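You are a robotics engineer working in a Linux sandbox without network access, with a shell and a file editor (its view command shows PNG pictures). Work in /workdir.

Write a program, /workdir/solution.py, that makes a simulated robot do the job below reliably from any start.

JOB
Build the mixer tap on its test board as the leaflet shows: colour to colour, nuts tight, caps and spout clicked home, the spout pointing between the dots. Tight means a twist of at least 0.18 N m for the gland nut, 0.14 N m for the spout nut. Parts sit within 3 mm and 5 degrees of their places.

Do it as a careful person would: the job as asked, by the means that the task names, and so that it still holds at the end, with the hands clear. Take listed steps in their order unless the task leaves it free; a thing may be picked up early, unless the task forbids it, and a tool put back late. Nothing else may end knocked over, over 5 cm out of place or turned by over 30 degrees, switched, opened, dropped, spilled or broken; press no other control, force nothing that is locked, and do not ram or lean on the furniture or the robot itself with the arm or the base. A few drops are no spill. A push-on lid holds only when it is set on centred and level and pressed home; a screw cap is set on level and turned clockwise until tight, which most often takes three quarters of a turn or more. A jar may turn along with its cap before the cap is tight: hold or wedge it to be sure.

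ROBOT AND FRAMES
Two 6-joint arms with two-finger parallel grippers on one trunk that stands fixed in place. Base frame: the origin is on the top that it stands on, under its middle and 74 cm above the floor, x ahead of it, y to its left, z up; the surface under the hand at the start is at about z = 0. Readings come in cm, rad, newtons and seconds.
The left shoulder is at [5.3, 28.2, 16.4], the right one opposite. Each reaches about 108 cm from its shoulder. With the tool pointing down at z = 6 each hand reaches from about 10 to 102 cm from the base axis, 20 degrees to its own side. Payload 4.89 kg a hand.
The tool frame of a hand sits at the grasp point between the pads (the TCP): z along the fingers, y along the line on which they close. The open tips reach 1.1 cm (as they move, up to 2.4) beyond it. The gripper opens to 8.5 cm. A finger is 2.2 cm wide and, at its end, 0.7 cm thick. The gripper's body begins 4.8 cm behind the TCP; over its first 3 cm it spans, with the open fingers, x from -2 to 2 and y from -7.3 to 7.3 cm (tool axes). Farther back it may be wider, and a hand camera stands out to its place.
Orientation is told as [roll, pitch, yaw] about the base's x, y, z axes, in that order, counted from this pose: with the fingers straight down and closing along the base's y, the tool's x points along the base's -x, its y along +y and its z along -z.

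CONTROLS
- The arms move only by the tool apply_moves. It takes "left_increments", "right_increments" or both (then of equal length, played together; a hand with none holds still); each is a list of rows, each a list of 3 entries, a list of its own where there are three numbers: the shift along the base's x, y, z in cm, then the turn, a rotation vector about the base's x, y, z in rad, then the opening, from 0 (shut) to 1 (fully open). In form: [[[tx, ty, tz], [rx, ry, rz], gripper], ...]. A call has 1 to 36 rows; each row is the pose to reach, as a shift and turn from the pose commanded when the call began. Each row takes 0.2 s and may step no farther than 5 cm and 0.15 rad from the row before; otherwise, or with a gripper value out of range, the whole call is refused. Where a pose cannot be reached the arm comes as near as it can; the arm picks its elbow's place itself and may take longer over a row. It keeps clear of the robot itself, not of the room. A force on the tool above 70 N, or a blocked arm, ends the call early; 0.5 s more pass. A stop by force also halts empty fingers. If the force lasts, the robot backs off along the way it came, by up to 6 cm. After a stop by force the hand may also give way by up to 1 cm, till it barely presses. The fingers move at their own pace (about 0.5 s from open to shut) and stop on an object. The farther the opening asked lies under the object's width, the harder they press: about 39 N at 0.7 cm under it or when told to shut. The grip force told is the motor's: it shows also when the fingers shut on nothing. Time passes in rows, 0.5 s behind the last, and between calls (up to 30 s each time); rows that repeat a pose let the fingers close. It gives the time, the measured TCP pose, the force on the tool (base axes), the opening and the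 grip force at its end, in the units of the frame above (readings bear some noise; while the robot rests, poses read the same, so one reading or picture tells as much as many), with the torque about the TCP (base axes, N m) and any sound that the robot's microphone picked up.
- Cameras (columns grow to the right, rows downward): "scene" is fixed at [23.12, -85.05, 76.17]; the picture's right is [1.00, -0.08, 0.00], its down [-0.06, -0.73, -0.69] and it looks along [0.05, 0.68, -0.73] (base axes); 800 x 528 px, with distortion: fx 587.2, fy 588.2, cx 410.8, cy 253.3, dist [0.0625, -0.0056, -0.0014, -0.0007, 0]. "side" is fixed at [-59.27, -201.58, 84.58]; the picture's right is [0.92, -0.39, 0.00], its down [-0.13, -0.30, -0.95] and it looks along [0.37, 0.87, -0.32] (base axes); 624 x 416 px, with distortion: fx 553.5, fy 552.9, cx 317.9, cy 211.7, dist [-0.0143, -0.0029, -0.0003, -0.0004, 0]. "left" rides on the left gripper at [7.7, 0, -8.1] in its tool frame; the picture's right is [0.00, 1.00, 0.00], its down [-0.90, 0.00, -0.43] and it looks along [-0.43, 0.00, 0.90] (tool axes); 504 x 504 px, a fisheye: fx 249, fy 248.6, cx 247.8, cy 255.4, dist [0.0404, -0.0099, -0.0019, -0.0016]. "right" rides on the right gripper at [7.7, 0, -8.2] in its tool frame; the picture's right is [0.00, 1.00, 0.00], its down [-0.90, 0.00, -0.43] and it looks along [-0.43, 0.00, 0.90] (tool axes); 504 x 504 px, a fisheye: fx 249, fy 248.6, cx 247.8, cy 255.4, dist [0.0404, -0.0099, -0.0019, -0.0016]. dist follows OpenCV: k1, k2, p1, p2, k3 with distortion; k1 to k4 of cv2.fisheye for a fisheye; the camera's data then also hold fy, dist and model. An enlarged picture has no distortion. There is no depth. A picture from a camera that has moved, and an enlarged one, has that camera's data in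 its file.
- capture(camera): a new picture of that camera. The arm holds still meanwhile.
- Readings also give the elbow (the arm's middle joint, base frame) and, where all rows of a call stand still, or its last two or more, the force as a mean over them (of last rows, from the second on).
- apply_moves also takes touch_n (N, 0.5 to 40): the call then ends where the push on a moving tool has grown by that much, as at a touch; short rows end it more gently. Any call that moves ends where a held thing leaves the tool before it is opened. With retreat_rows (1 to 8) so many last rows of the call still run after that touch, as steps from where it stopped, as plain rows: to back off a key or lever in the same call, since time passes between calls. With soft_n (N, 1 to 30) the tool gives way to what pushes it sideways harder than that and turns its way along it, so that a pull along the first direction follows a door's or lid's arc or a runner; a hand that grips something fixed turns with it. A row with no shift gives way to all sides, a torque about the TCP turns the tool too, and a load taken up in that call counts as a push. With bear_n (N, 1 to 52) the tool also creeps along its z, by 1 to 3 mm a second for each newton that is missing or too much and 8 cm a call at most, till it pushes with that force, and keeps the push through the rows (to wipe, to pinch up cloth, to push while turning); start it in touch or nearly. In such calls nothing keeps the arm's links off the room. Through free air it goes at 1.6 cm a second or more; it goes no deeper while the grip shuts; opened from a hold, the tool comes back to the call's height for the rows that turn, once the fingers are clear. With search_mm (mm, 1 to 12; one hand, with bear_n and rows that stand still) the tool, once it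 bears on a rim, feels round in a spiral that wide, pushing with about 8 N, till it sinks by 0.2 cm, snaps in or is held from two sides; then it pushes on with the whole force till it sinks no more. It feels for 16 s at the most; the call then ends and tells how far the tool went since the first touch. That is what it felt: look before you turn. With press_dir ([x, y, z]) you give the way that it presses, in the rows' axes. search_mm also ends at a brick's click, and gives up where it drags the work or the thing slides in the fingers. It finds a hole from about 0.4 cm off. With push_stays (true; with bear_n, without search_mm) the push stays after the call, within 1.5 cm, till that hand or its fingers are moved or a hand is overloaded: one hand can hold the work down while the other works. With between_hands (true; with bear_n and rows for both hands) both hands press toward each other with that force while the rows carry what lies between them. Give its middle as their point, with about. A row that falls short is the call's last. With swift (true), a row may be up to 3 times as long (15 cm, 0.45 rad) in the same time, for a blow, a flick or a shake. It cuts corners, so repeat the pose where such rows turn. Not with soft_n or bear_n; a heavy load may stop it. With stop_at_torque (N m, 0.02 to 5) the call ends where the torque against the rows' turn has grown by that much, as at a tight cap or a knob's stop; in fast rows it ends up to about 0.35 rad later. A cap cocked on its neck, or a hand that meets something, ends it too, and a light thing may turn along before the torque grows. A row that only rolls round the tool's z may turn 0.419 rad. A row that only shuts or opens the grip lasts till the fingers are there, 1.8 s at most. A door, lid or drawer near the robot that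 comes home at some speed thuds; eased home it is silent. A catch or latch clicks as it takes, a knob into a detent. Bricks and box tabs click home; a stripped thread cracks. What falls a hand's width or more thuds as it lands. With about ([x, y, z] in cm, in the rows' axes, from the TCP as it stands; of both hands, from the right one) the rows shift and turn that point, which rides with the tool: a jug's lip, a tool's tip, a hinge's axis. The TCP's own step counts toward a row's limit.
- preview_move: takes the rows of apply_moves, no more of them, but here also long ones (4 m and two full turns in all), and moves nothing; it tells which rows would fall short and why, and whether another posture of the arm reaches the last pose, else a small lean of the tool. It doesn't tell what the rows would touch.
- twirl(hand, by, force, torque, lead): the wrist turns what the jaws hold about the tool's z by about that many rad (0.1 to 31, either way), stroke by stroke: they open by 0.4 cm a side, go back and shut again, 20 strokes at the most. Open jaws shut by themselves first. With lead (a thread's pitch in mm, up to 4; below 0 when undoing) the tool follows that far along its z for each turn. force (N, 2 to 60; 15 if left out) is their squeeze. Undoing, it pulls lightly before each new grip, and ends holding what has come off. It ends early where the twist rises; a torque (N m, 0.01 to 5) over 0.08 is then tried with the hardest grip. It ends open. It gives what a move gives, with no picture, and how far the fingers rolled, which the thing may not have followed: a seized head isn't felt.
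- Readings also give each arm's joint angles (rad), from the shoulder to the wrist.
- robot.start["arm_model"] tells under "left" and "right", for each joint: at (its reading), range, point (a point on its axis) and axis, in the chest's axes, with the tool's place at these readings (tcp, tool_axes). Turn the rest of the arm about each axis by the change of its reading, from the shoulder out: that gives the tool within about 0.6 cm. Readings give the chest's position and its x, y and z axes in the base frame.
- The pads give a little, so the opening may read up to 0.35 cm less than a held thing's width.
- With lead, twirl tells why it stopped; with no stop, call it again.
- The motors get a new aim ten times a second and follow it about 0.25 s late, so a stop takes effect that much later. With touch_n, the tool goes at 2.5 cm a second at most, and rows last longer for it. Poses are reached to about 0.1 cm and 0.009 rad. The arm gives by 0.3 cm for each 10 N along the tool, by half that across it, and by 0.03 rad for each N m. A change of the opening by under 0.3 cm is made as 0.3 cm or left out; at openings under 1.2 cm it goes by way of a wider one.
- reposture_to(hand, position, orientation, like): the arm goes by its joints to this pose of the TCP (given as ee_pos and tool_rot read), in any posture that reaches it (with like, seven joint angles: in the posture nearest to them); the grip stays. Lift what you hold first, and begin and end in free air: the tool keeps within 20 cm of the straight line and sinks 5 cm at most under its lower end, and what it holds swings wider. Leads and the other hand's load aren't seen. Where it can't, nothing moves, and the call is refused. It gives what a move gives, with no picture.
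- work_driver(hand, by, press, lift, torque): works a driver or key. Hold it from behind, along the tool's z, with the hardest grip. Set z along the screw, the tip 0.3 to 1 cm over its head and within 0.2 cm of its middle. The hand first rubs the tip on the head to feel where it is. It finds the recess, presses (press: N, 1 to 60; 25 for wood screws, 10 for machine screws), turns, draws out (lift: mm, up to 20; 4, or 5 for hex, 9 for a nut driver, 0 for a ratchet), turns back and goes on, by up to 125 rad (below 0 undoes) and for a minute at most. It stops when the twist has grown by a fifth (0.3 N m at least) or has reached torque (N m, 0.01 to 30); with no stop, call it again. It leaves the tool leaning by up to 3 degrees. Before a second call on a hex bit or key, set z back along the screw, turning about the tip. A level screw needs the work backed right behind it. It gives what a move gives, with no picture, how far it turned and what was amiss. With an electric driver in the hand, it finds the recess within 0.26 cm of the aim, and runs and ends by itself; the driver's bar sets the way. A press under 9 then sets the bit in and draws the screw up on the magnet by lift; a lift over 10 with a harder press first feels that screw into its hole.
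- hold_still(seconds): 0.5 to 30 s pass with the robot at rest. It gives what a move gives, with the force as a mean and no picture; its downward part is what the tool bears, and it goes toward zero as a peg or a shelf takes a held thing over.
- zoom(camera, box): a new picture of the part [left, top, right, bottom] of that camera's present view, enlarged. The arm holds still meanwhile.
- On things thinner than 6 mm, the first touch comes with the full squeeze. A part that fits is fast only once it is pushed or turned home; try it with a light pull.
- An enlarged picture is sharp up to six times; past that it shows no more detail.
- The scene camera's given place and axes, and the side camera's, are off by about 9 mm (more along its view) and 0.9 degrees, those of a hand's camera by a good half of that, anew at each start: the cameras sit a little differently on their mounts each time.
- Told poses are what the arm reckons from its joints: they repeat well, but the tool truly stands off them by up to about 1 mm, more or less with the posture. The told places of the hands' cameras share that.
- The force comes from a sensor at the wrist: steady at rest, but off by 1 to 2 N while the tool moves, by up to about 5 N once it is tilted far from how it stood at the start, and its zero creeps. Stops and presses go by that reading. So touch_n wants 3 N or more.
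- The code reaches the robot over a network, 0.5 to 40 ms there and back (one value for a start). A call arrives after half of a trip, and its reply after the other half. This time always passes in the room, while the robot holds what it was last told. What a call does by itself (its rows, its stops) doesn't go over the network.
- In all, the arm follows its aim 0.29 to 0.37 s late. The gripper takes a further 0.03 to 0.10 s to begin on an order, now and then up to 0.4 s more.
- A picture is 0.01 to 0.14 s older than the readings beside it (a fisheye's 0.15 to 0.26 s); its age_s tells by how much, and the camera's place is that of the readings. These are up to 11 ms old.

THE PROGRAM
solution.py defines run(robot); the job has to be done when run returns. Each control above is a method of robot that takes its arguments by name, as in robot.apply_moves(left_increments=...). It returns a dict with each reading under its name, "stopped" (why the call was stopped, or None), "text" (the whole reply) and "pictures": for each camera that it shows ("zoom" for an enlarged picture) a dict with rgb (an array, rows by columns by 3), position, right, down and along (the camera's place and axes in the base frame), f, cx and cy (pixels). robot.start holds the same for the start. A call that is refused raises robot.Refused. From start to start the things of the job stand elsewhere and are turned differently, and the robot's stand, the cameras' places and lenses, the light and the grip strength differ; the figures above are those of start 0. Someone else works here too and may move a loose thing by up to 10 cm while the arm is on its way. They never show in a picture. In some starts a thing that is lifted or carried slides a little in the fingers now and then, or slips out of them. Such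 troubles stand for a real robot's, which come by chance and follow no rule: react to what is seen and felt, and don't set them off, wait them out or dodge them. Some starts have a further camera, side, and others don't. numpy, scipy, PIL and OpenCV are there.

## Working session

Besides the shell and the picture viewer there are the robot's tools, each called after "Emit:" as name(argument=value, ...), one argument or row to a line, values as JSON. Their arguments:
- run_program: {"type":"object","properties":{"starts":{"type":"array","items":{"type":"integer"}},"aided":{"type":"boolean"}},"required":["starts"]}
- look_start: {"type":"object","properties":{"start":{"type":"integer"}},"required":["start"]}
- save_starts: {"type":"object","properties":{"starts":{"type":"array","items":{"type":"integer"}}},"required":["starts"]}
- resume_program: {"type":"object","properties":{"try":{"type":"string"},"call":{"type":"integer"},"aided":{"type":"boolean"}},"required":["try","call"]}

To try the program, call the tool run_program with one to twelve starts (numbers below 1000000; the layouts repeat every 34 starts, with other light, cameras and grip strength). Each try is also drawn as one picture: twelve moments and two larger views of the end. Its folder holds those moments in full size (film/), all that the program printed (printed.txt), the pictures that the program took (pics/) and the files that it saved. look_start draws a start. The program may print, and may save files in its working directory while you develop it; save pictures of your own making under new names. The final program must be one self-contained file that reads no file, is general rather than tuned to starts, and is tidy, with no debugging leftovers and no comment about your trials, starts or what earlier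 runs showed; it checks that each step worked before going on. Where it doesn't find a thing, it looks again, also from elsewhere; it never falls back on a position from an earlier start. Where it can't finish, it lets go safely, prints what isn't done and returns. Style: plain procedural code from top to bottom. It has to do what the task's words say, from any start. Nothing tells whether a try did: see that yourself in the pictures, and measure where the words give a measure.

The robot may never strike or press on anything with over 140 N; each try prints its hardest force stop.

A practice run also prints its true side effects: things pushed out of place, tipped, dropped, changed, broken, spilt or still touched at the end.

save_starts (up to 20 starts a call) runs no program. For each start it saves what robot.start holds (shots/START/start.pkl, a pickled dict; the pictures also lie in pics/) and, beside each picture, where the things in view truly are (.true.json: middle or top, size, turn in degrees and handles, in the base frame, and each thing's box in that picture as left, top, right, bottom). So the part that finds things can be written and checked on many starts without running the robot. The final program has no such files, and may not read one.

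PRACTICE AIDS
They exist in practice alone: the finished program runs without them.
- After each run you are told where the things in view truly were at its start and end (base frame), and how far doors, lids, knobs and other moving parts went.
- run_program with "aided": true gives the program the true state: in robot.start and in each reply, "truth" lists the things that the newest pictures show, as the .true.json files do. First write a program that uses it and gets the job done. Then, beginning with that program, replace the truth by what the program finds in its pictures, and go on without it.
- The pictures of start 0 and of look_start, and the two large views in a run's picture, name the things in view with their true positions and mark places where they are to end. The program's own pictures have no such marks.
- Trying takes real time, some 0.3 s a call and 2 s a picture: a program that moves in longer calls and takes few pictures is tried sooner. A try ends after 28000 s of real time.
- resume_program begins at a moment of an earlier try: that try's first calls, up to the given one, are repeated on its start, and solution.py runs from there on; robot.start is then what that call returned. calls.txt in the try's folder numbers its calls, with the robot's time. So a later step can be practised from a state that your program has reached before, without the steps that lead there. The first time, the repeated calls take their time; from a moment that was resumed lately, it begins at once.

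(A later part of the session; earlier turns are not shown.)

View /workdir/pics/m.jpg

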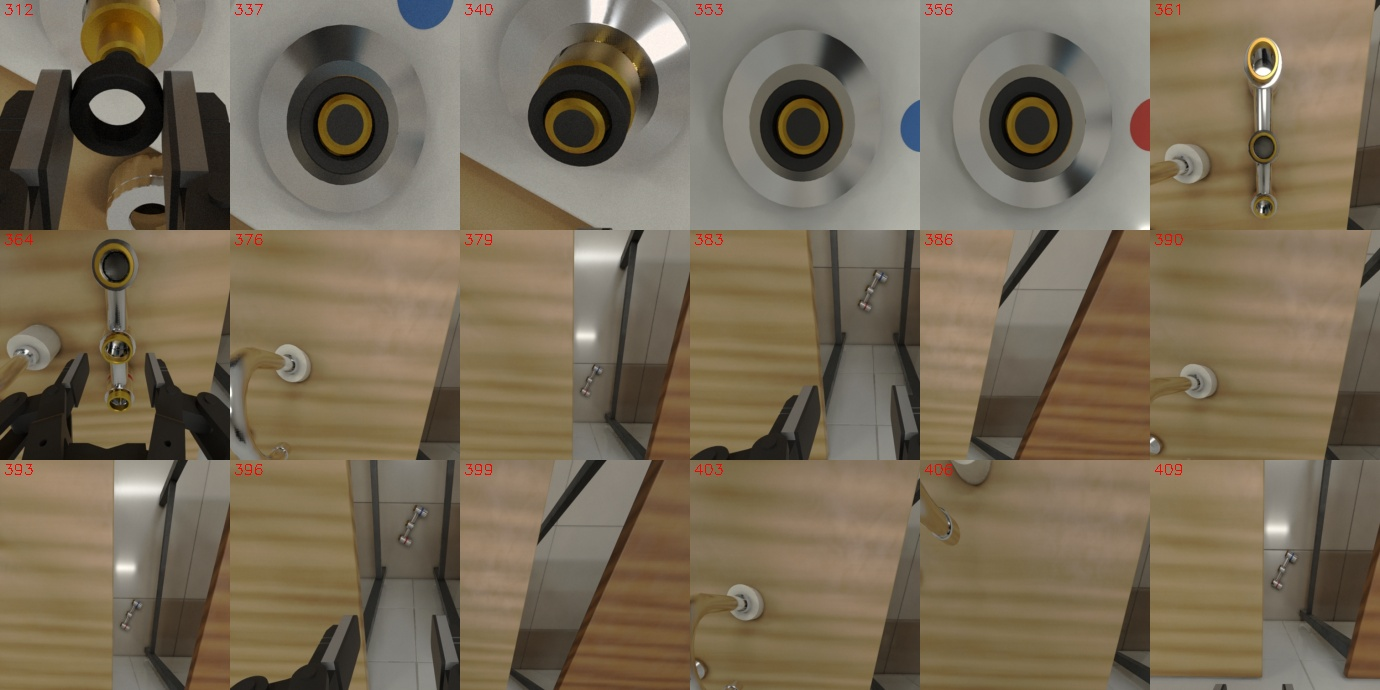

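```bash
cd /workdir && cat dev/mk.py; wc -l src/*; cat src/g_pick.py
```

```text
# mk.py [run checkpoint] files...
import sys,glob,pickle,base64
a=sys.argv[1:]; state=''
if a and not a[0].endswith('.py'):
    d=(glob.glob(f'/workdir/runs/{a[0]}') or glob.glob(f'/workdir/runs/{a[0]}*'))[0]; n,b=pickle.load(open(d+'/log.pkl','rb'))['cp'][a[1]]
    state=f'STATE=({n},{base64.b64encode(b)!r})\n'; print('resume',d.split('/')[-1],n); a=a[2:]
s=''.join(open(f).read() for f in sorted(glob.glob('/workdir/src/*.py'))).rstrip()+'\n'
if a: s+=open('/workdir/dev/hook.py').read()+state+''.join(open('/workdir/dev/'+f).read() for f in a)
compile(s,'s','exec'); open('/workdir/solution.py','w').write(s)
    76 src/a_head.py
   105 src/b_shapes.py
   173 src/c_vision.py
   246 src/d_plan.py
   205 src/e_move.py
   116 src/f_find.py
   173 src/f_survey.py
   218 src/g_pick.py
   333 src/g_recover.py
   362 src/h_build.py
    14 src/i_run.py
  2021 total
# ---------------------------------------------------------------- picking up

# width: between the shut jaws; tips: height of the finger tips over the foot; shut, open: the gaps asked for;
# aside: from the part's axis to the TCP along the jaws (the soft ring is taken by its wall)
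Grip = namedtuple("Grip", "width tips shut open aside", defaults=[0.0])
GRIPS = {
    "wall rose": Grip(5.6, 0.15, 4.6, 6.8), "union seal": Grip(2.2, 0.12, 2.2, 3.5),
    "mixer body": Grip(3.8, 3.0, 2.8, 5.0), "cartridge": Grip(0.8, 4.55, 0.0, 2.0),
    "gland nut": Grip(3.75, 0.25, 2.7, 4.9), "spout bush": Grip(2.36, 1.9, 1.3, 3.5),
    "spout ring": Grip(0.33, 0.35, 0.0, 1.4, 1.41), "spout nut": Grip(3.95, 0.5, 2.9, 5.1),
    "valve cover": Grip(4.55, 0.2, 3.5, 5.8), "cross lever": Grip(2.1, 0.3, 1.1, 3.3),
    "index cap": Grip(1.87, 0.25, 0.8, 3.1), "spout": Grip(1.85, 12.6, 0.0, 3.6),
}
YAWS = {"spout": [0, PI / 2, -PI / 2], "mixer body": [0, PI],
        "cross lever": np.add.outer([0, PI], [0, 0.2, -0.2, 0.4, -0.4]).ravel()}


def grasp_pose(thing, yaw, lean=0.0, offset=0.0, higher=0.0):
    """The tool pose that takes a standing part, offset along the pads. A long part's own yaw is added."""
    grip = GRIPS[thing["kind"]]
    yaw += heading(thing["pose"][1][:, 0]) if thing["kind"] in LONG else 0
    axes = upright(yaw) @ turn(lean * Y)
    tips = grip.tips + higher + 1.1 * abs(np.sin(lean)) + offset * np.sin(lean)
    return thing["pose"][0] + tips * Z - axes @ [offset, grip.aside, tip_reach(grip.width)], axes


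def hover_over(thing, grasp, extra=0.0):
    """Where the finger tips are clear of the thing: back along the tool, or more steeply if that lies nearly flat."""
    back = -grasp[1][:, 2]
    back = np.r_[back[:2] / max(back[2], 1.2 - back[2]), 1]
    return shifted(grasp, extra * Z + (height_of(thing["shape"]) - GRIPS[thing["kind"]].tips + 1.5) * back)


def lifted(thing, grasp):
    """Where the tool has drawn the thing clear: straight up out of its stand or off the tap, else the way it came."""
    if thing["kind"] == "spout" and tilt(thing["pose"]) < 0.1:
        return shifted(grasp, 4.5 * thing["pose"][1][:, 2])
    return shifted(grasp, 5 * Z) if place_of(thing)[2] > 1.5 else hover_over(thing, grasp)


def manners(kind):
    """The (lean, offset, higher) of the grasps that suit a part, the plainest first."""
    if kind == "spout":
        return [(0, 0, 0), (-0.6, 0, -4.0), (-0.8, 0, -4.0)]
    if kind == "spout ring":  # a whole finger would wedge in it, so only its corner goes in
        return [(0.5, -1.0, 0), (-0.5, 1.0, 0)]
    plain = [(lean, offset, 0) for lean in (0, 0.15, -0.15, 0.3, -0.3, 0.5, -0.5, 0.7, -0.7, 0.9)
             for offset in (0, 0.6, -0.6) if 1.1 * abs(np.sin(lean)) + offset * np.sin(lean) < 0.4]
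    return plain + [(1.1, -0.8, 0)] + [(0, 0, height_of(SHAPES[kind]) - 0.5 - GRIPS[kind].tips)] * ("nut" in kind)


def grasp_options(hand, thing, parking):
    """The ways (merit, (yaw, lean, offset, higher)) in which this hand has room to take the thing."""
    kind, options = thing["kind"], []
    solids = obstacles(hand, [thing], parking) + solids_of(thing["shape"][7:], thing["pose"])  # the spout's own neck
    yaws = YAWS.get(kind, np.arange(32) * PI / 16)
    for lean, offset, higher in manners(kind):
        grasps = [grasp_pose(thing, yaw, lean, offset, higher) for yaw in yaws]
        poses = grasps + [hover_over(thing, grasp, extra) for extra in (0, 5) for grasp in grasps]
        free = pose_clearance(hand, poses, GRIPS[kind].open, solids).reshape(3, -1).min(0)
        awkward = 1.5 * abs(lean) + 0.4 * abs(offset) + 0.3 * bool(higher)
        for yaw, grasp, room in zip(yaws, grasps, free):
            if room > 0.1:
                askew = 0.08 * abs(polar(hand, grasp)[5]) + abs(np.sin(yaw)) * (kind in LONG)
                options.append((min(room, 1.0) + 0.1 * room - askew - awkward, (yaw, lean, offset, higher)))
        if not awkward and free.max() > 2.5:
            break
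    return options


def measure(thing, pictures, reach):
    """Where a thing is, from two pictures of it: (pose, fit). The spout's chrome mirrors the table, which blurs
    its outline, so its foot is taken as known."""
    shape = thing["shape"]
    if thing["kind"] == "spout":
        foot = thing["pose"][0]
        pose = spin_match(shape, (foot, turn(STAND_PLAY * (foot[2] < 1) * Y)), pictures[0])
        return pose, min(slide_match(shape, pose, picture, 0.05)[1] for picture in pictures)
    first, fit = slide_match(shape, thing["pose"], pictures[0], reach)
    ray = unit(focus_of(thing)[0] - camera(pictures[0])[0])
    sideways = unit(np.cross(ray, camera(pictures[1])[0] - camera(pictures[0])[0]))
    second, second_fit = slide_match(shape, first, pictures[1], 0.8, (ray, 0.15 * sideways))
    return refine(shape, second, pictures, EYE, (Z,) * (thing["kind"] in LONG))[0], min(fit, second_fit)


def shut_on(hand, kind):
    """Shuts the jaws on a part; on the soft seal so that it is held and yet stays round."""
    for _ in range(8):
        set_jaws(hand, GRIPS[kind].shut)
        if kind != "union seal" or abs(finger_gap(hand) - GRIPS[kind].shut) < 0.06:
            return
        set_jaws(hand, GRIPS[kind].width + 0.6)
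    set_jaws(hand, GRIPS[kind].shut)


def holding(hand):
    """Whether the readings allow that the held thing is still in the fingers; a soft one hardly shows in the force."""
    squeezed = S["reading"][hand + "_grip_force"] > 2 or S["held"][hand]["kind"] in SOFT
    return squeezed and finger_gap(hand) > 0.15 and not S["slipped"]


def take_hold(hand, thing):
    """Notes that the thing rides with the hand from now on."""
    thing["taken at"], thing["hold"] = S["aim"][hand], chain(inverse(S["aim"][hand]), thing["pose"])
    S["held"][hand], S["slipped"] = thing, False
    S["load"][hand] = balls_of(solids_of(thing["shape"], thing["hold"]))


def let_go(hand, thing):
    """Opens the jaws and lifts them clear of the thing."""
    grip = GRIPS[thing["kind"]]
    thing["pose"] = chain(told_pose(hand), thing["hold"])
    set_jaws(hand, finger_gap(hand) + grip.open - grip.width)
    S["held"][hand], S["load"][hand] = None, np.zeros((0, 4))
    straight(hand, hover_over(thing, S["aim"][hand]), 0.7)


def swing_seen(hand, spout):
    """How the spout hangs in the fingers, by a picture of its collar: (pose in the tool frame, fit). The pads keep
    it in their middle plane; in that it may have swung and slid."""
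    tool, foot, (place, axes) = S["aim"][hand], spout["shape"][:3], spout["hold"]
    riser = unit(axes[:, 2] * [1, 0, 1])
    squared = place * [1, 0, 1], turn(np.cross(axes[:, 2], riser)) @ axes
    picture = look(hand, chain(tool, shifted(squared, 3 * riser))[0], 4)
    guesses = [chain(tool, chain((slide * riser, turn(swing * Y)), squared))
               for swing in np.arange(-10, 11) * 0.03 for slide in np.arange(-4, 2) * 0.6]
    seen, fit = best_match(foot, guesses, picture, 0.3)
    return chain(inverse(tool), refine(foot, seen, [picture], EYE, (tool[1][:, 1],))[0]), fit


def hold_seen(hand, thing):
    """How the thing sits between the fingers, by a picture: (pose in the tool frame, fit). That it has sunk or
    swung there is believed only where that fits clearly better."""
    tool, kind, shape = S["aim"][hand], thing["kind"], thing["shape"]
    pose, jaws = chain(tool, thing["hold"]), tool[1][:, 1]
    picture = look(hand, *focus_of({**thing, "pose": pose}))
    level = unit(np.cross(jaws, Z))
    if kind == "spout ring":
        pose, fit = slide_match(shape, pose, picture, 0.4, (level, 0.3 * jaws))
    else:
        fit = slide_match(shape, pose, picture, 0.15, (level, jaws))[1]
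        sunk = slide_match(shape, shifted(pose, -0.8 * Z), picture, 0.8, (Z, 0.2 * jaws))[0]
        guesses = [(pose[0] - depth * Z, pose[1] @ turn(yaw * Z)) for depth in (0, 0.4, 0.8, 1.2, 1.6)
                   for yaw in (np.arange(-4, 5) * 0.08 if kind in LONG else [0])]
        swung = best_match(shape, guesses, picture, 0.5, (level, 0.3 * jaws))[0]
        turns = (jaws,) * (kind not in SOFT) + (pose[1][:, 2],) * (kind in LONG)
        for moved in (sunk, refine(shape, swung, [picture], EYE, turns, (8, 5, 3, 2))[0]):
            better = slide_match(shape, moved, picture, 0.05, (level, jaws))[1]
            if better > max(fit + 0.15, 0.3):
                pose, fit = moved, better
    place, axes = chain(inverse(tool), pose)
    return (np.r_[place[0], thing["hold"][0][1], place[2]], axes), fit


def lift(hand, thing):
    """Lifts the held thing clear, or lets go of it where it sticks to the tap, which would come along.
    Tells whether it came free."""
    grasp, rest = S["aim"][hand], force(hand)[2]
    if place_of(thing)[2] > 3 and thing["kind"] != "mixer body":
        rise(hand, 0.5, 0.15, settle=SETTLE)
        if force(hand)[2] < min(rest, 0) - 3.5:
            straight(hand, grasp, 0.15)
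            let_go(hand, thing)
            return False
    straight(hand, lifted(thing, grasp), 0.7)
    return True


def pick(hand, thing, way):
    """Measures the thing closely, takes it and lifts it. Tells whether that worked."""
    kind, grip, floor = thing["kind"], GRIPS[thing["kind"]], thing["pose"][0][2]
    above = look_down_on(hand, *focus_of(thing), grasp_pose(thing, *way)[1])
    if above is None:
        return False
    seen = known("stand")[0] if kind == "spout" and floor < 1 else thing
    pose, fit = slide_match(seen["shape"], seen["pose"], above, 1.8)
    if fit < 0.35:
        return False
    seen["pose"] = refine(seen["shape"], pose, [above], turns=(Z,) * (seen["kind"] in LONG))[0]
    thing["pose"] = np.r_[seen["pose"][0][:2], floor], thing["pose"][1]
    if not travel(hand, hover_over(thing, grasp_pose(thing, *way))):
        return False
    aslant = look(hand, *focus_of(thing))
    pose, fit = measure(thing, [above, aslant], 0.2)
    if fit < 0.3 or abs(pose[0][2] - floor) > 0.35:
        return False
    thing["pose"] = np.r_[pose[0][:2], floor], pose[1]
    if kind == "mixer body" and band_votes(aslant, pose) + band_votes(above, pose) <= 0:
        thing["pose"] = chain(thing["pose"], HALF_TURN)
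        return False
    grasp = grasp_pose(thing, *way)
    hover = hover_over(thing, grasp)
    straight(hand, hover)
    if not straight(hand, grasp, 0.4, touch_n=5):
        straight(hand, hover)
        return False
    shut_on(hand, kind)
    take_hold(hand, thing)
    if not holding(hand) or abs(finger_gap(hand) - grip.width) > 0.3:
        let_go(hand, thing)
        return False
    return lift(hand, thing)


def set_down(hand, pose):
    if not straight(hand, pose, 0.3, touch_n=5) and holding(hand):
        push(hand, pose[0][2] + 0.3, 10)


def put_back(hand, thing):
    """Sets the held thing down where it was taken from, or failing that right below, and lets go."""
    if holding(hand) and travel(hand, lifted(thing, thing["taken at"])):
        set_down(hand, thing["taken at"])
    elif holding(hand):
        set_down(hand, shifted(S["aim"][hand], -chain(S["aim"][hand], thing["hold"])[0] * Z))
    let_go(hand, thing)
```

```bash
cd /workdir && sed -n '/^def can_swing/,$p' src/d_plan.py; cat src/e_move.py
```

```text
def can_swing(hand, start, goal, solids):
    """Whether the shoulder's housing, which sticks out sideways, has room to swing from one pose to the other.
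    It wants more room on the way from the front than on the way back, so that it can always return."""
    path = np.linspace(polar(hand, start), polar(hand, goal), 100)
    free = gaps(arm_balls(hand, path, 0)[0][:, :13], without_base(hand, solids)).min(1)
    wanted = np.where(np.gradient(abs(path[:, 1])) > 0, 0.4, 0.25)
    return (free > np.minimum(free[0] - 0.1, wanted)).all()


def way_out(hand, pose, gap, solids):
    """The polar coordinates of the pose and of a place near it from which the hand is free to rise."""
    room = pose_clearance(hand, [pose], gap, solids)[0]
    for shift in [np.zeros(3), -8 * pose[1][:, 2], *circle(4, 1)[::3], *circle(9, 2)[::3]]:
        way = [polar(hand, shifted(pose, step)) for step in (0, shift, shift + 14 * Z)]
        free = clearance(hand, through(way, 1.5), gap, solids)
        if free.min() > min(room - 0.1, 0.5) and free[-1] > 0.4:
            return way[:2]
    return way[:1]


def climb(point, height):
    """The polar waypoints up to this height of the wrist; a stretched arm has to draw in on the way."""
    ahead, over = WRIST_AHEAD * np.cos(point[3]), WRIST_AHEAD * np.sin(point[3])
    reach = np.sqrt((UPPER_ARM + FOREARM - 2) ** 2 - (height + over) ** 2) + ahead - 2
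    if point[0] < reach or height < point[2] + 12:
        return [np.r_[point[:2], height, point[3:]]]
    return [np.r_[point[:2], point[2] + 12, point[3:]], np.r_[reach, point[1], height, point[3:]]]


def routes(hand, start, goal, gap, solids):
    """Yields the polar waypoints of clear ways between two poses (out, up, across, down, in), the shortest first.
    A load stays low for as long as it can, so that it hasn't far to fall."""
    solids = solids + [solid(-5 * Z, (300, 300, 5.6))]
    if pose_clearance(hand, [goal], gap, solids)[0] < 0 or not can_swing(hand, start, goal, solids):
        return
    out, back = (way_out(hand, pose, gap, solids) for pose in (start, goal))
    ways = [[out[0], back[0]]] if length(goal[0] - start[0]) < 8 else []
    for radius in (None, 38, 55, 27):
        for rise in (0, 2, 4, 7, 11, 16, 22, 30):
            height = min(max(out[-1][2], back[-1][2]) + rise, 56)
            up, down = (climb(end, height) for end in (out[-1], back[-1]))
            detour = [np.r_[radius, point[1:]] for point in (up[-1], down[-1])] if radius else []
            ways.append([*out, *up, *detour, *down[::-1], *back[::-1]])

    def clear(way, wanted=0.2):
        free = clearance(hand, np.vstack([way[0], through(way, 2.0)]), gap, solids)
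        ramp = 0.2 * wanted * np.maximum(np.arange(len(free)) - 1, 0) - 0.1
        return (free >= np.minimum(np.minimum(free[0] + ramp, free[-1] + ramp[::-1]), wanted)).all()

    for wanted in (1.0, 0.2):
        for way in ways:
            if clear(way, wanted):
                lower = lowered(way, len(out)) if S["held"][hand] and len(way) > 2 else ()
                yield from islice((one for one in lower if clear(one, 1.0)), 1)
                yield way
    stops = stops_between(out[-1], back[-1])
    stops = stops[clearance(hand, stops, gap, solids) > 1][:40]
    firsts, lasts = ([stop for stop in stops if clear([*end, stop])] for end in (out, back))
    ways = sorted(([*out, *pair, *back[::-1]] for pair in product(firsts, lasts)), key=lambda way: len(through(way, 5)))
    yield from filter(clear, ways[:40])


def has_route(hand, start, goal, gap, solids):
    return next(routes(hand, start, goal, gap, solids), None) is not None


def lowered(way, top):
    """Yields the way with its first climb, which ends at waypoint top, put off till later."""
    for share in (0.9, 0.75, 0.6, 0.45, 0.3):
        for height in way[top - 1][2] + np.array([1.5, 5.0]):
            later = way[top] + share * (way[top + 1] - way[top])
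            if height < later[2]:
                yield [*way[:top], *(np.r_[point[:2], height, point[3:]] for point in (way[top], later)),
                       later, *way[top + 1:]]


def stops_between(start, goal):
    """Polar waypoints strewn between two others, for where no plain way is clear."""
    shares = np.random.default_rng(0).random((120, 6))
    stops = start + np.clip(2 * shares - 0.5, 0, 1) * (goal - start)
    stops[:, 0], stops[:, 2] = 25 + 55 * shares[:, 0], 10 + 46 * shares[:, 2]
    return stops


# ---------------------------------------------------------------- moving and looking

SETTLE = 6  # rows at rest before the wrist stands still enough for a picture
PARKINGS = (2.4, 2.88, 2.0, 1.6, 1.2, 0.8, 0.4)  # the angles by which an idle arm may be swung outward


def act(control, **arguments):
    """Calls one of the robot's controls and notes what it tells. A refusal counts as a stop."""
    try:
        reply = getattr(S["robot"], control)(**arguments)
    except S["robot"].Refused:
        reply = {"stopped": "refused"}
    if "left_ee_pos" in reply:
        S["reading"] = reply
    S["heard"] += reply.get("heard") or ""
    S["slipped"] |= "left the tool" in (reply.get("stopped") or "")
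    return reply


def told_pose(hand):
    axes = Rotation.from_euler("xyz", S["reading"][hand + "_tool_rot"]).as_matrix() @ DOWN
    return np.array(S["reading"][hand + "_ee_pos"], float), axes


def told_camera(shot):
    axes = Rotation.from_matrix(np.transpose([shot["right"], shot["down"], shot["along"]])).as_matrix()
    return np.array(shot["position"], float), axes


def force(hand):
    return np.array(S["reading"][hand + "_ft_force"], float)


def finger_gap(hand):
    return S["reading"][hand + "_finger_gap"]


def nearest_hands(place):
    return sorted(SIDE, key=lambda hand: length(S["aim"][hand][0] - place))


def rows_for(hand, poses):
    place, axes = S["aim"][hand]
    rows, before = [], np.zeros(3)
    for goal, goal_axes in poses:
        spin = rotvec(goal_axes @ axes.T)
        before = min((spin + laps * 2 * PI * unit(spin) for laps in (0, -1, 1)), key=lambda v: length(v - before))
        rows.append([(goal - place).tolist(), before.tolist(), float(np.clip(S["jaws"][hand] / 8.5, 0, 1))])
    return {hand + "_increments": rows}


def follow(hand, poses, settle=2, **options):
    """Takes the tool through the poses, one a row, and lets it settle. Tells whether it came through unhindered."""
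    for first in range(0, len(poses), 22):
        part = poses[first:first + 22] + poses[-1:] * (settle if first + 22 >= len(poses) else 0)
        reply = act("apply_moves", **rows_for(hand, part), **options)
        if reply["stopped"] and "row's line" in reply["stopped"]:
            line = unit(part[-1][0] - S["aim"][hand][0])
            S["aim"][hand] = shifted(part[-1], line * ((told_pose(hand)[0] - part[-1][0]) @ line))
            return False
        if reply["stopped"] or any("out of reach" in key for key in reply):
            S["aim"][hand] = told_pose(hand)
            return False
        S["aim"][hand] = part[-1]
    if settle >= SETTLE:
        S["aim"][hand] = blend(S["aim"][hand], told_pose(hand), 0.25)
    return True


def straight(hand, goal, step=3.0, **options):
    start = S["aim"][hand]
    count = int(max(length(goal[0] - start[0]) / step, length(rotvec(goal[1] @ start[1].T)) / 0.13)) + 1
    return follow(hand, [blend(start, goal, (row + 1) / count) for row in range(count)], **options)


def rise(hand, height, step=3.0, **options):
    return straight(hand, shifted(S["aim"][hand], height * Z), step, **options)


def push(hand, stop, limit):
    """Pushes down step by step, giving way sideways, till something snaps, the push reaches the limit or the TCP is
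    well under the height stop. Eases off again and gives how far over that height it ended."""
    rest, snaps = force(hand), S["heard"].count("snap")
    for _ in range(40):
        give = np.clip(0.012 * (force(hand) - rest), -0.1, 0.1) * [1, 1, 0]
        moved = straight(hand, shifted(S["aim"][hand], give - 0.25 * Z), 0.13, settle=0)
        height = told_pose(hand)[0][2]
        if not moved or (force(hand) - rest)[2] > limit or height < stop - 0.3 or S["heard"].count("snap") > snaps:
            break
    rise(hand, max(height - S["aim"][hand][0][2] - 0.05, 0), 0.3)
    return told_pose(hand)[0][2] - stop


def set_jaws(hand, gap):
    S["jaws"][hand] = gap
    follow(hand, [S["aim"][hand]] * 2)
    S["gap"][hand] = finger_gap(hand)
    if length(told_pose(hand)[0] - S["aim"][hand][0]) > 0.15:
        S["aim"][hand] = told_pose(hand)


def way_to(hand, goal, *onward):
    """The poses of a clear way to the goal that the arm can follow, and go on from to the onward poses; or None."""
    for waypoints in islice(routes(hand, S["aim"][hand], goal, S["gap"][hand], obstacles(hand)), 12):
        poses = list(zip(*arm_points(hand, through(waypoints, 3.6))[3:5]))
        some = poses[::-(len(poses) // 28 + 1)][::-1]
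        shortfall = act("preview_move", **rows_for(hand, some + list(onward))).get(hand + " hand would fall short")
        if not shortfall:
            return poses
        row = min(int(re.search(r"\d+", shortfall)[0]), len(some))
        if length(some[row - 1][0] - goal[0]) < 6:
            break
    return None


def travel(hand, goal, *onward):
    """Takes the hand to a pose by a clear way, if it can go on to the onward poses. Tells whether it got there."""
    poses = way_to(hand, goal, *onward)
    return poses is not None and follow(hand, poses, SETTLE)


def look(hand, point, half):
    """An enlarged picture from the hand's camera that shows half cm around the point."""
    eye, axes = chain(S["aim"][hand], S["mount"][hand])
    lens = S["lens"][hand]
    centre = (point - eye) @ axes
    right = unit(np.cross(Y, centre))
    down = unit(np.cross(centre, right))
    rays = unit(centre + half * np.array([right, -right, down, -down]))
    angle = np.arccos(rays[:, 2:])
    angle = angle * (1 + lens["dist"][0] * angle ** 2 + lens["dist"][1] * angle ** 4)
    pixels = unit(rays[:, :2]) * angle * lens["f"] + [lens["cx"], lens["cy"]]
    size = np.clip(np.ptp(pixels, axis=0).max() / 2, 42, 200)
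    middle = np.clip(pixels.mean(0), size, 504 - size)
    box = np.r_[middle - size, middle + size].round().astype(int).tolist()
    shot = act("zoom", camera=hand, box=box)["pictures"]["zoom"]
    return {"rgb": np.asarray(shot["rgb"]), "f": shot["f"], "centre": np.array([shot["cx"], shot["cy"]]),
            "hand": hand, "told": told_camera(shot), "tool": told_pose(hand), "gap": S["gap"][hand],
            "at": np.array(point), "half": half, "edges": {}}


def upright(yaw):
    return turn(yaw * Z) @ DOWN


def uprights_at(hand, point):
    """Axes with the fingers straight down for work at this point: as the hand is turned now, and some easy ones."""
    now = heading(S["aim"][hand][1][:, 1]) - PI / 2
    return [upright(yaw) for yaw in (now, *(polar(hand, (point, DOWN))[1] + np.array([0, 1.5, -1.5, 2.8, -2.8])))]


def eye_at(hand, eye, axes):
    """The tool pose with these axes that puts the hand's camera at the given place."""
    return eye - axes @ S["mount"][hand][0], axes


def swung_to(hand, radius, azimuth):
    """The pose high over the table with the arm swung outward by this angle."""
    tcp, axes = arm_points(hand, np.array([[radius, azimuth * SIDE[hand], 45.8, 0, 0, 0]]))[3:5]
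    return tcp[0], axes[0]


def parkings(hand):
    """Yields the poses out of the way that this hand can get to, the handiest first."""
    for azimuth in PARKINGS:
        pose = swung_to(hand, 40, azimuth)
        if has_route(hand, S["aim"][hand], pose, S["gap"][hand], obstacles(hand)):
            yield pose


def park(hand, poses=None):
    """Takes the hand to the first of the poses that it can get to. Tells whether there was one."""
    return any(length(pose[0] - S["aim"][hand][0]) < 1 or travel(hand, pose) for pose in poses or parkings(hand))


def look_down_on(hand, point, half, axes):
    """A picture from straight over the point, or from as near that as the hand can go, with the tool turned much
    like these axes if it can be. None if the hand can't get near."""
    stances = [upright(heading(-axes[:, 0])), axes] + uprights_at(hand, point)
    for asides in (((0, 0), (3, 0)), ((2, 5), (2, -5), (8, 6), (8, -6), (14, 0))):
        for stance, aside, height in product(stances, asides, (13.2, 16, 20, 26)):
            eye = point + max(height, 2 * half) * Z + upright(heading(-stance[:, 0])) @ np.r_[aside, 0]
            pose = eye_at(hand, eye, stance)
            if (unit(point - eye) @ stance @ S["mount"][hand][1][:, 2] > 0.64
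                    and pose_clearance(hand, [pose], S["gap"][hand], obstacles(hand))[0] > 0.5 and travel(hand, pose)):
                return look(hand, point, half)
    return None


def views_of(hand, point, half, count):
    """Up to so many pictures of the point: one from above, the others aslant from different sides."""
    above = look_down_on(hand, point, half, uprights_at(hand, point)[0])
    pictures, start = [above] if above else [], S["aim"][hand]
    steps = circle(max(6.5, half), 0)[[2, 18, 10, 22, 6, 14, 0, 4, 8, 12, 16, 20]] @ start[1].T
    for step in np.vstack([steps + Z, 1.3 * steps + 8 * Z]):
        if not 0 < len(pictures) < count:
            break
        pose = shifted(start, step)
        if min(length((picture["tool"][0] - pose[0])[:2]) for picture in pictures) > 6 and travel(hand, pose):
            picture = look(hand, point, half)
            if in_sight(picture, point + circle(0.4 * half, 0)).mean() > 0.7:
                pictures.append(picture)
    return pictures
```

```bash
cd /workdir && cat dev/hook.py dev/y1.py; cat dev/st.sh; cat src/i_run.py
```

```text
# ======== development hooks (not part of the final program)
import pickle,time,os,base64,zlib,traceback
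np.set_printoptions(suppress=True,precision=2,linewidth=220,legacy='1.25')
DEV={'n':0,'pics':[],'t0':time.time(),'d':0}
def fmt(x):
    if isinstance(x,(float,np.floating)): return '%.2f'%x
    if isinstance(x,dict) and 'kind' in x: return brief(x)
    if isinstance(x,dict) and 'rgb' in x: return 'pic%d'%x['i']
    if isinstance(x,np.ndarray) and x.shape==(3,3):
        e=Rotation.from_matrix(x if x[2,2]>0 else x@DOWN).as_euler('ZYX',degrees=True); return ('' if x[2,2]>0 else 'd')+'<%.1f %.1f %.1f>'%tuple(e)
    if isinstance(x,np.ndarray): return '['+' '.join('%.2f'%v for v in x.ravel())+']'
    if isinstance(x,(tuple,list)): return '('+' '.join(map(fmt,x))+')'
    return str(x)
def brief(t): return '%s%s(%.1f,%.1f%s%s %.2f)'%(t['colour'][0]+'.' if t.get('colour') in('red','blue') else '',t['kind'][0]+t['kind'].split()[-1][:4],*t['pose'][0][:2],' y%.0f'%np.degrees(heading(t['pose'][1][:,0])) if len(t['shape'])>1 else '',' tilt%.0f'%np.degrees(tilt(t['pose'])) if tilt(t['pose'])>.1 else '',t['fit'])
def note(*a):
    with open('log.txt','a') as f: print(f"[{DEV['n']} p{len(DEV['pics'])-1}]",*map(fmt,a),file=f)
_act=act
def act(control,**k):
    DEV['n']+=1
    assert DEV['n']<DEV.get('n0',0)+700,'too many calls'
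    r=_act(control,**k)
    if control=='preview_move' and 'short' in r['text']: note('  preview',len(list(k.values())[0]),r['text'].split('(',1)[-1][:70])
    if control not in('zoom','capture','preview_move'):
        h=k.get('hand') or ('left' if 'left_increments' in k else 'right')
        o={a:b for a,b in k.items() if 'increments' not in a and a!='hand'}
        ex={a:b for a,b in r.items() if not a.startswith(('left_','right_','chest','stopped in')) and a not in('text','pictures','time_s','truth','stops so far','head pan, tilt') and 'joints allow' not in a and b is not None and 'mean' not in a}
        if 'tr' in DEV: DEV['tr'].append('%.2f:%.0f'%(r[h+'_ee_pos'][2],r[h+'_ft_force'][2])+('(%.0f)'%np.hypot(*r[h+'_ft_force'][:2]) if np.hypot(*r[h+'_ft_force'][:2])>6 else ''))
        if 'stopped' in ex: ex['stopped']=ex['stopped'].split(': ',1)[-1].replace('the force on the tool changed by as much as was asked','touch').split('; the commanded')[0].replace('the twist at the wrist rose to the torque asked for','tight')
        odd=ex.get('stopped','touch') not in('touch','tight') or ex.get('heard','snap')!='snap' or any('reach' in a for a in ex)
        if ex or DEV.get('all'): note('!!' if odd else ' ',h[0],control[:5],np.array(r[h+'_ee_pos']),'F',np.array(r[h+'_ft_force']),'g',r[h+'_finger_gap'],str(ex)[:300])
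    return r
_look=look
def look(*a,**k):
    p=_look(*a,**k); p['i']=len(DEV['pics']); p['call']=DEV['n']
    DEV['pics'].append({**{k:v for k,v in p.items() if k not in('rgb','edges')},'fits':[],'tag':DEV.get('tag','')})
    return p
_refine=refine
def refine(shape,pose,pictures,*a,**k):
    r=_refine(shape,pose,pictures,*a,**k)
    for p in pictures: DEV['pics'][p['i']]['fits'][:]=[(shape,r[0],r[1])]
    return r
_slide=slide_match
def slide_match(shape,pose,p,*a,**k):
    r=_slide(shape,pose,p,*a,**k); DEV['pics'][p['i']]['fits'][:]=[(shape,r[0],r[1])]; DEV['fit']=r[1]; return r
def checkpoint(name):
    DEV['n0']=DEV['n']
    note('CHECKPOINT',name,'t=%.0f'%S['reading']['time_s'],'real=%.0f'%(time.time()-DEV['t0']),'cpu=%.0f'%time.process_time())
    DEV.setdefault('cp',{})[name]=(DEV['n'],zlib.compress(pickle.dumps({k:v for k,v in S.items() if k not in('robot','reading')})))
def dump():
    pickle.dump(dict(pics=DEV['pics'],mount=S.get('mount'),fix=S.get('fix'),cp=DEV.get('cp'),things=S.get('things')),open('log.pkl','wb'))
def restore(robot):
    S.update(pickle.loads(zlib.decompress(base64.b64decode(STATE[1]))),robot=robot,reading=robot.start,slipped=False,missed=[]); DEV['n']=DEV['n0']=STATE[0]
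    if 'left_ee_pos' not in robot.start: act('hold_still',seconds=.5)
    for h in SIDE if S.pop('reaim',0) else (): S['aim'][h]=told_pose(h); S['gap'][h]=S['jaws'][h]=finger_gap(h)
_push=push
def push(h,stop,limit):
    DEV['tr']=[]; r=_push(h,stop,limit); note(' push',stop,limit,'->',r,*DEV.pop('tr')); return r
def spy(name,extra=lambda *a,**k:()):
    if name not in globals(): return
    f=globals()[name]
    def g(*a,**k):
        r=f(*a,**k); note(('!! ' if r is not None and not isinstance(r,tuple) and not r and name not in('examine','out_of_reach') else '')+name,r,*extra(*a,**k)); return r
    globals()[name]=g
for n in 'find_spout choose measure set_on tighten press_home seated deliver secure take_on_tap put_back look_round search make_room out_of_reach lift nudge raise_spout take_as_it_lies'.split(): spy(n)
spy('measured_seat',lambda *a:(DEV['fit'],))
for n in 'hold_seen','swing_seen': spy(n,lambda h,t:('nominal',t['hold'],'g',finger_gap(h),S['reading'][h+'_grip_force']))
spy('examine',lambda h,k,c,p,f:(p,place_of(S['things'][-1])[2],DEV.pop('best',None)))
spy('carry_over',lambda h,t,g,e,s:(h,t['kind'],g,e))
_best=best_pose
def best_pose(k,g,pics):
    r=_best(k,g,pics); DEV['best']=r[0]
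    for p in pics: DEV['pics'][p['i']]['fits'][:]=[(SHAPES[k],r[1],r[0][1])]
    return r
spy('pick',lambda *a:(DEV['fit'],))
spy('still_held',lambda h,t:(t['hold'],))
spy('calibrate',lambda h,u:(h,S['fix'][h]))
spy('find_leaflet',lambda h:(S['leaflet'],DEV['fit']))
spy('find_board',lambda *a:(S['board'],DEV['fit']))
_travel=travel
def travel(h,g,*o):
    r=_travel(h,g,*o)
    if not r:
        note('  no travel',h,g)
        if len(DEV.setdefault('cp',{}))<60: DEV['cp']['n%d'%DEV['n']]=(DEV['n'],zlib.compress(pickle.dumps({**{k:v for k,v in S.items() if k not in('robot','reading')},'goal':(h,g)})))
    return r
_add=add_things
def add_things(f):
    n=len(S['things']); _add(f); note('added',*sorted(S['things'][n:],key=lambda t:t['kind']))
_do,_run=do_step,run
def do_step(*st):
    i=STEPS.index(st)
    if i<S.get('step',0): return True
    S['step']=i; checkpoint(str(i)); DEV['tag']=st[0]; note('STEP',i,*st); r=_do(*st)
    if not r: note('!! FAILED',*st)
    elif i==18: note('ALL DONE'); checkpoint('end')
    return r
if 'STATE' in globals(): begin,survey=restore,lambda:True
def print(*a,**k):
    if 'file' in k: k['file'].write(' '.join(a)+'\n')
    else: __import__('builtins').print(' '.join(a)[:28])
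def run(robot):
    try: _run(robot)
    except Exception: note('!! CRASH',traceback.format_exc()[-700:])
    finally: dump()
# st.sh run step [width] [lines]
awk -v s=$2 '/ STEP /{on=($4==s)} on' /workdir/runs/$(echo $1 | sed 's,/,_start,')*/log.txt | grep -v -e CHECKP -e "{'stopped': 'touch'" -e "{'stops so far'" -e measured_seat -e preview -e ' STEP ' -e ' True$' -e 'pick True'| cut -c1-${3:-150} | head -${4:-14}
def run(robot):
    begin(robot)
    done = 0
    if survey():
        while done < len(STEPS) and do_step(*STEPS[done]):
            done += 1
    for hand in SIDE:
        park(hand)
    if done < len(STEPS):
        print("Not fitted:", ", ".join(kind for kind, _, _ in STEPS[done:]))
    else:
        print("The tap is built.")
```

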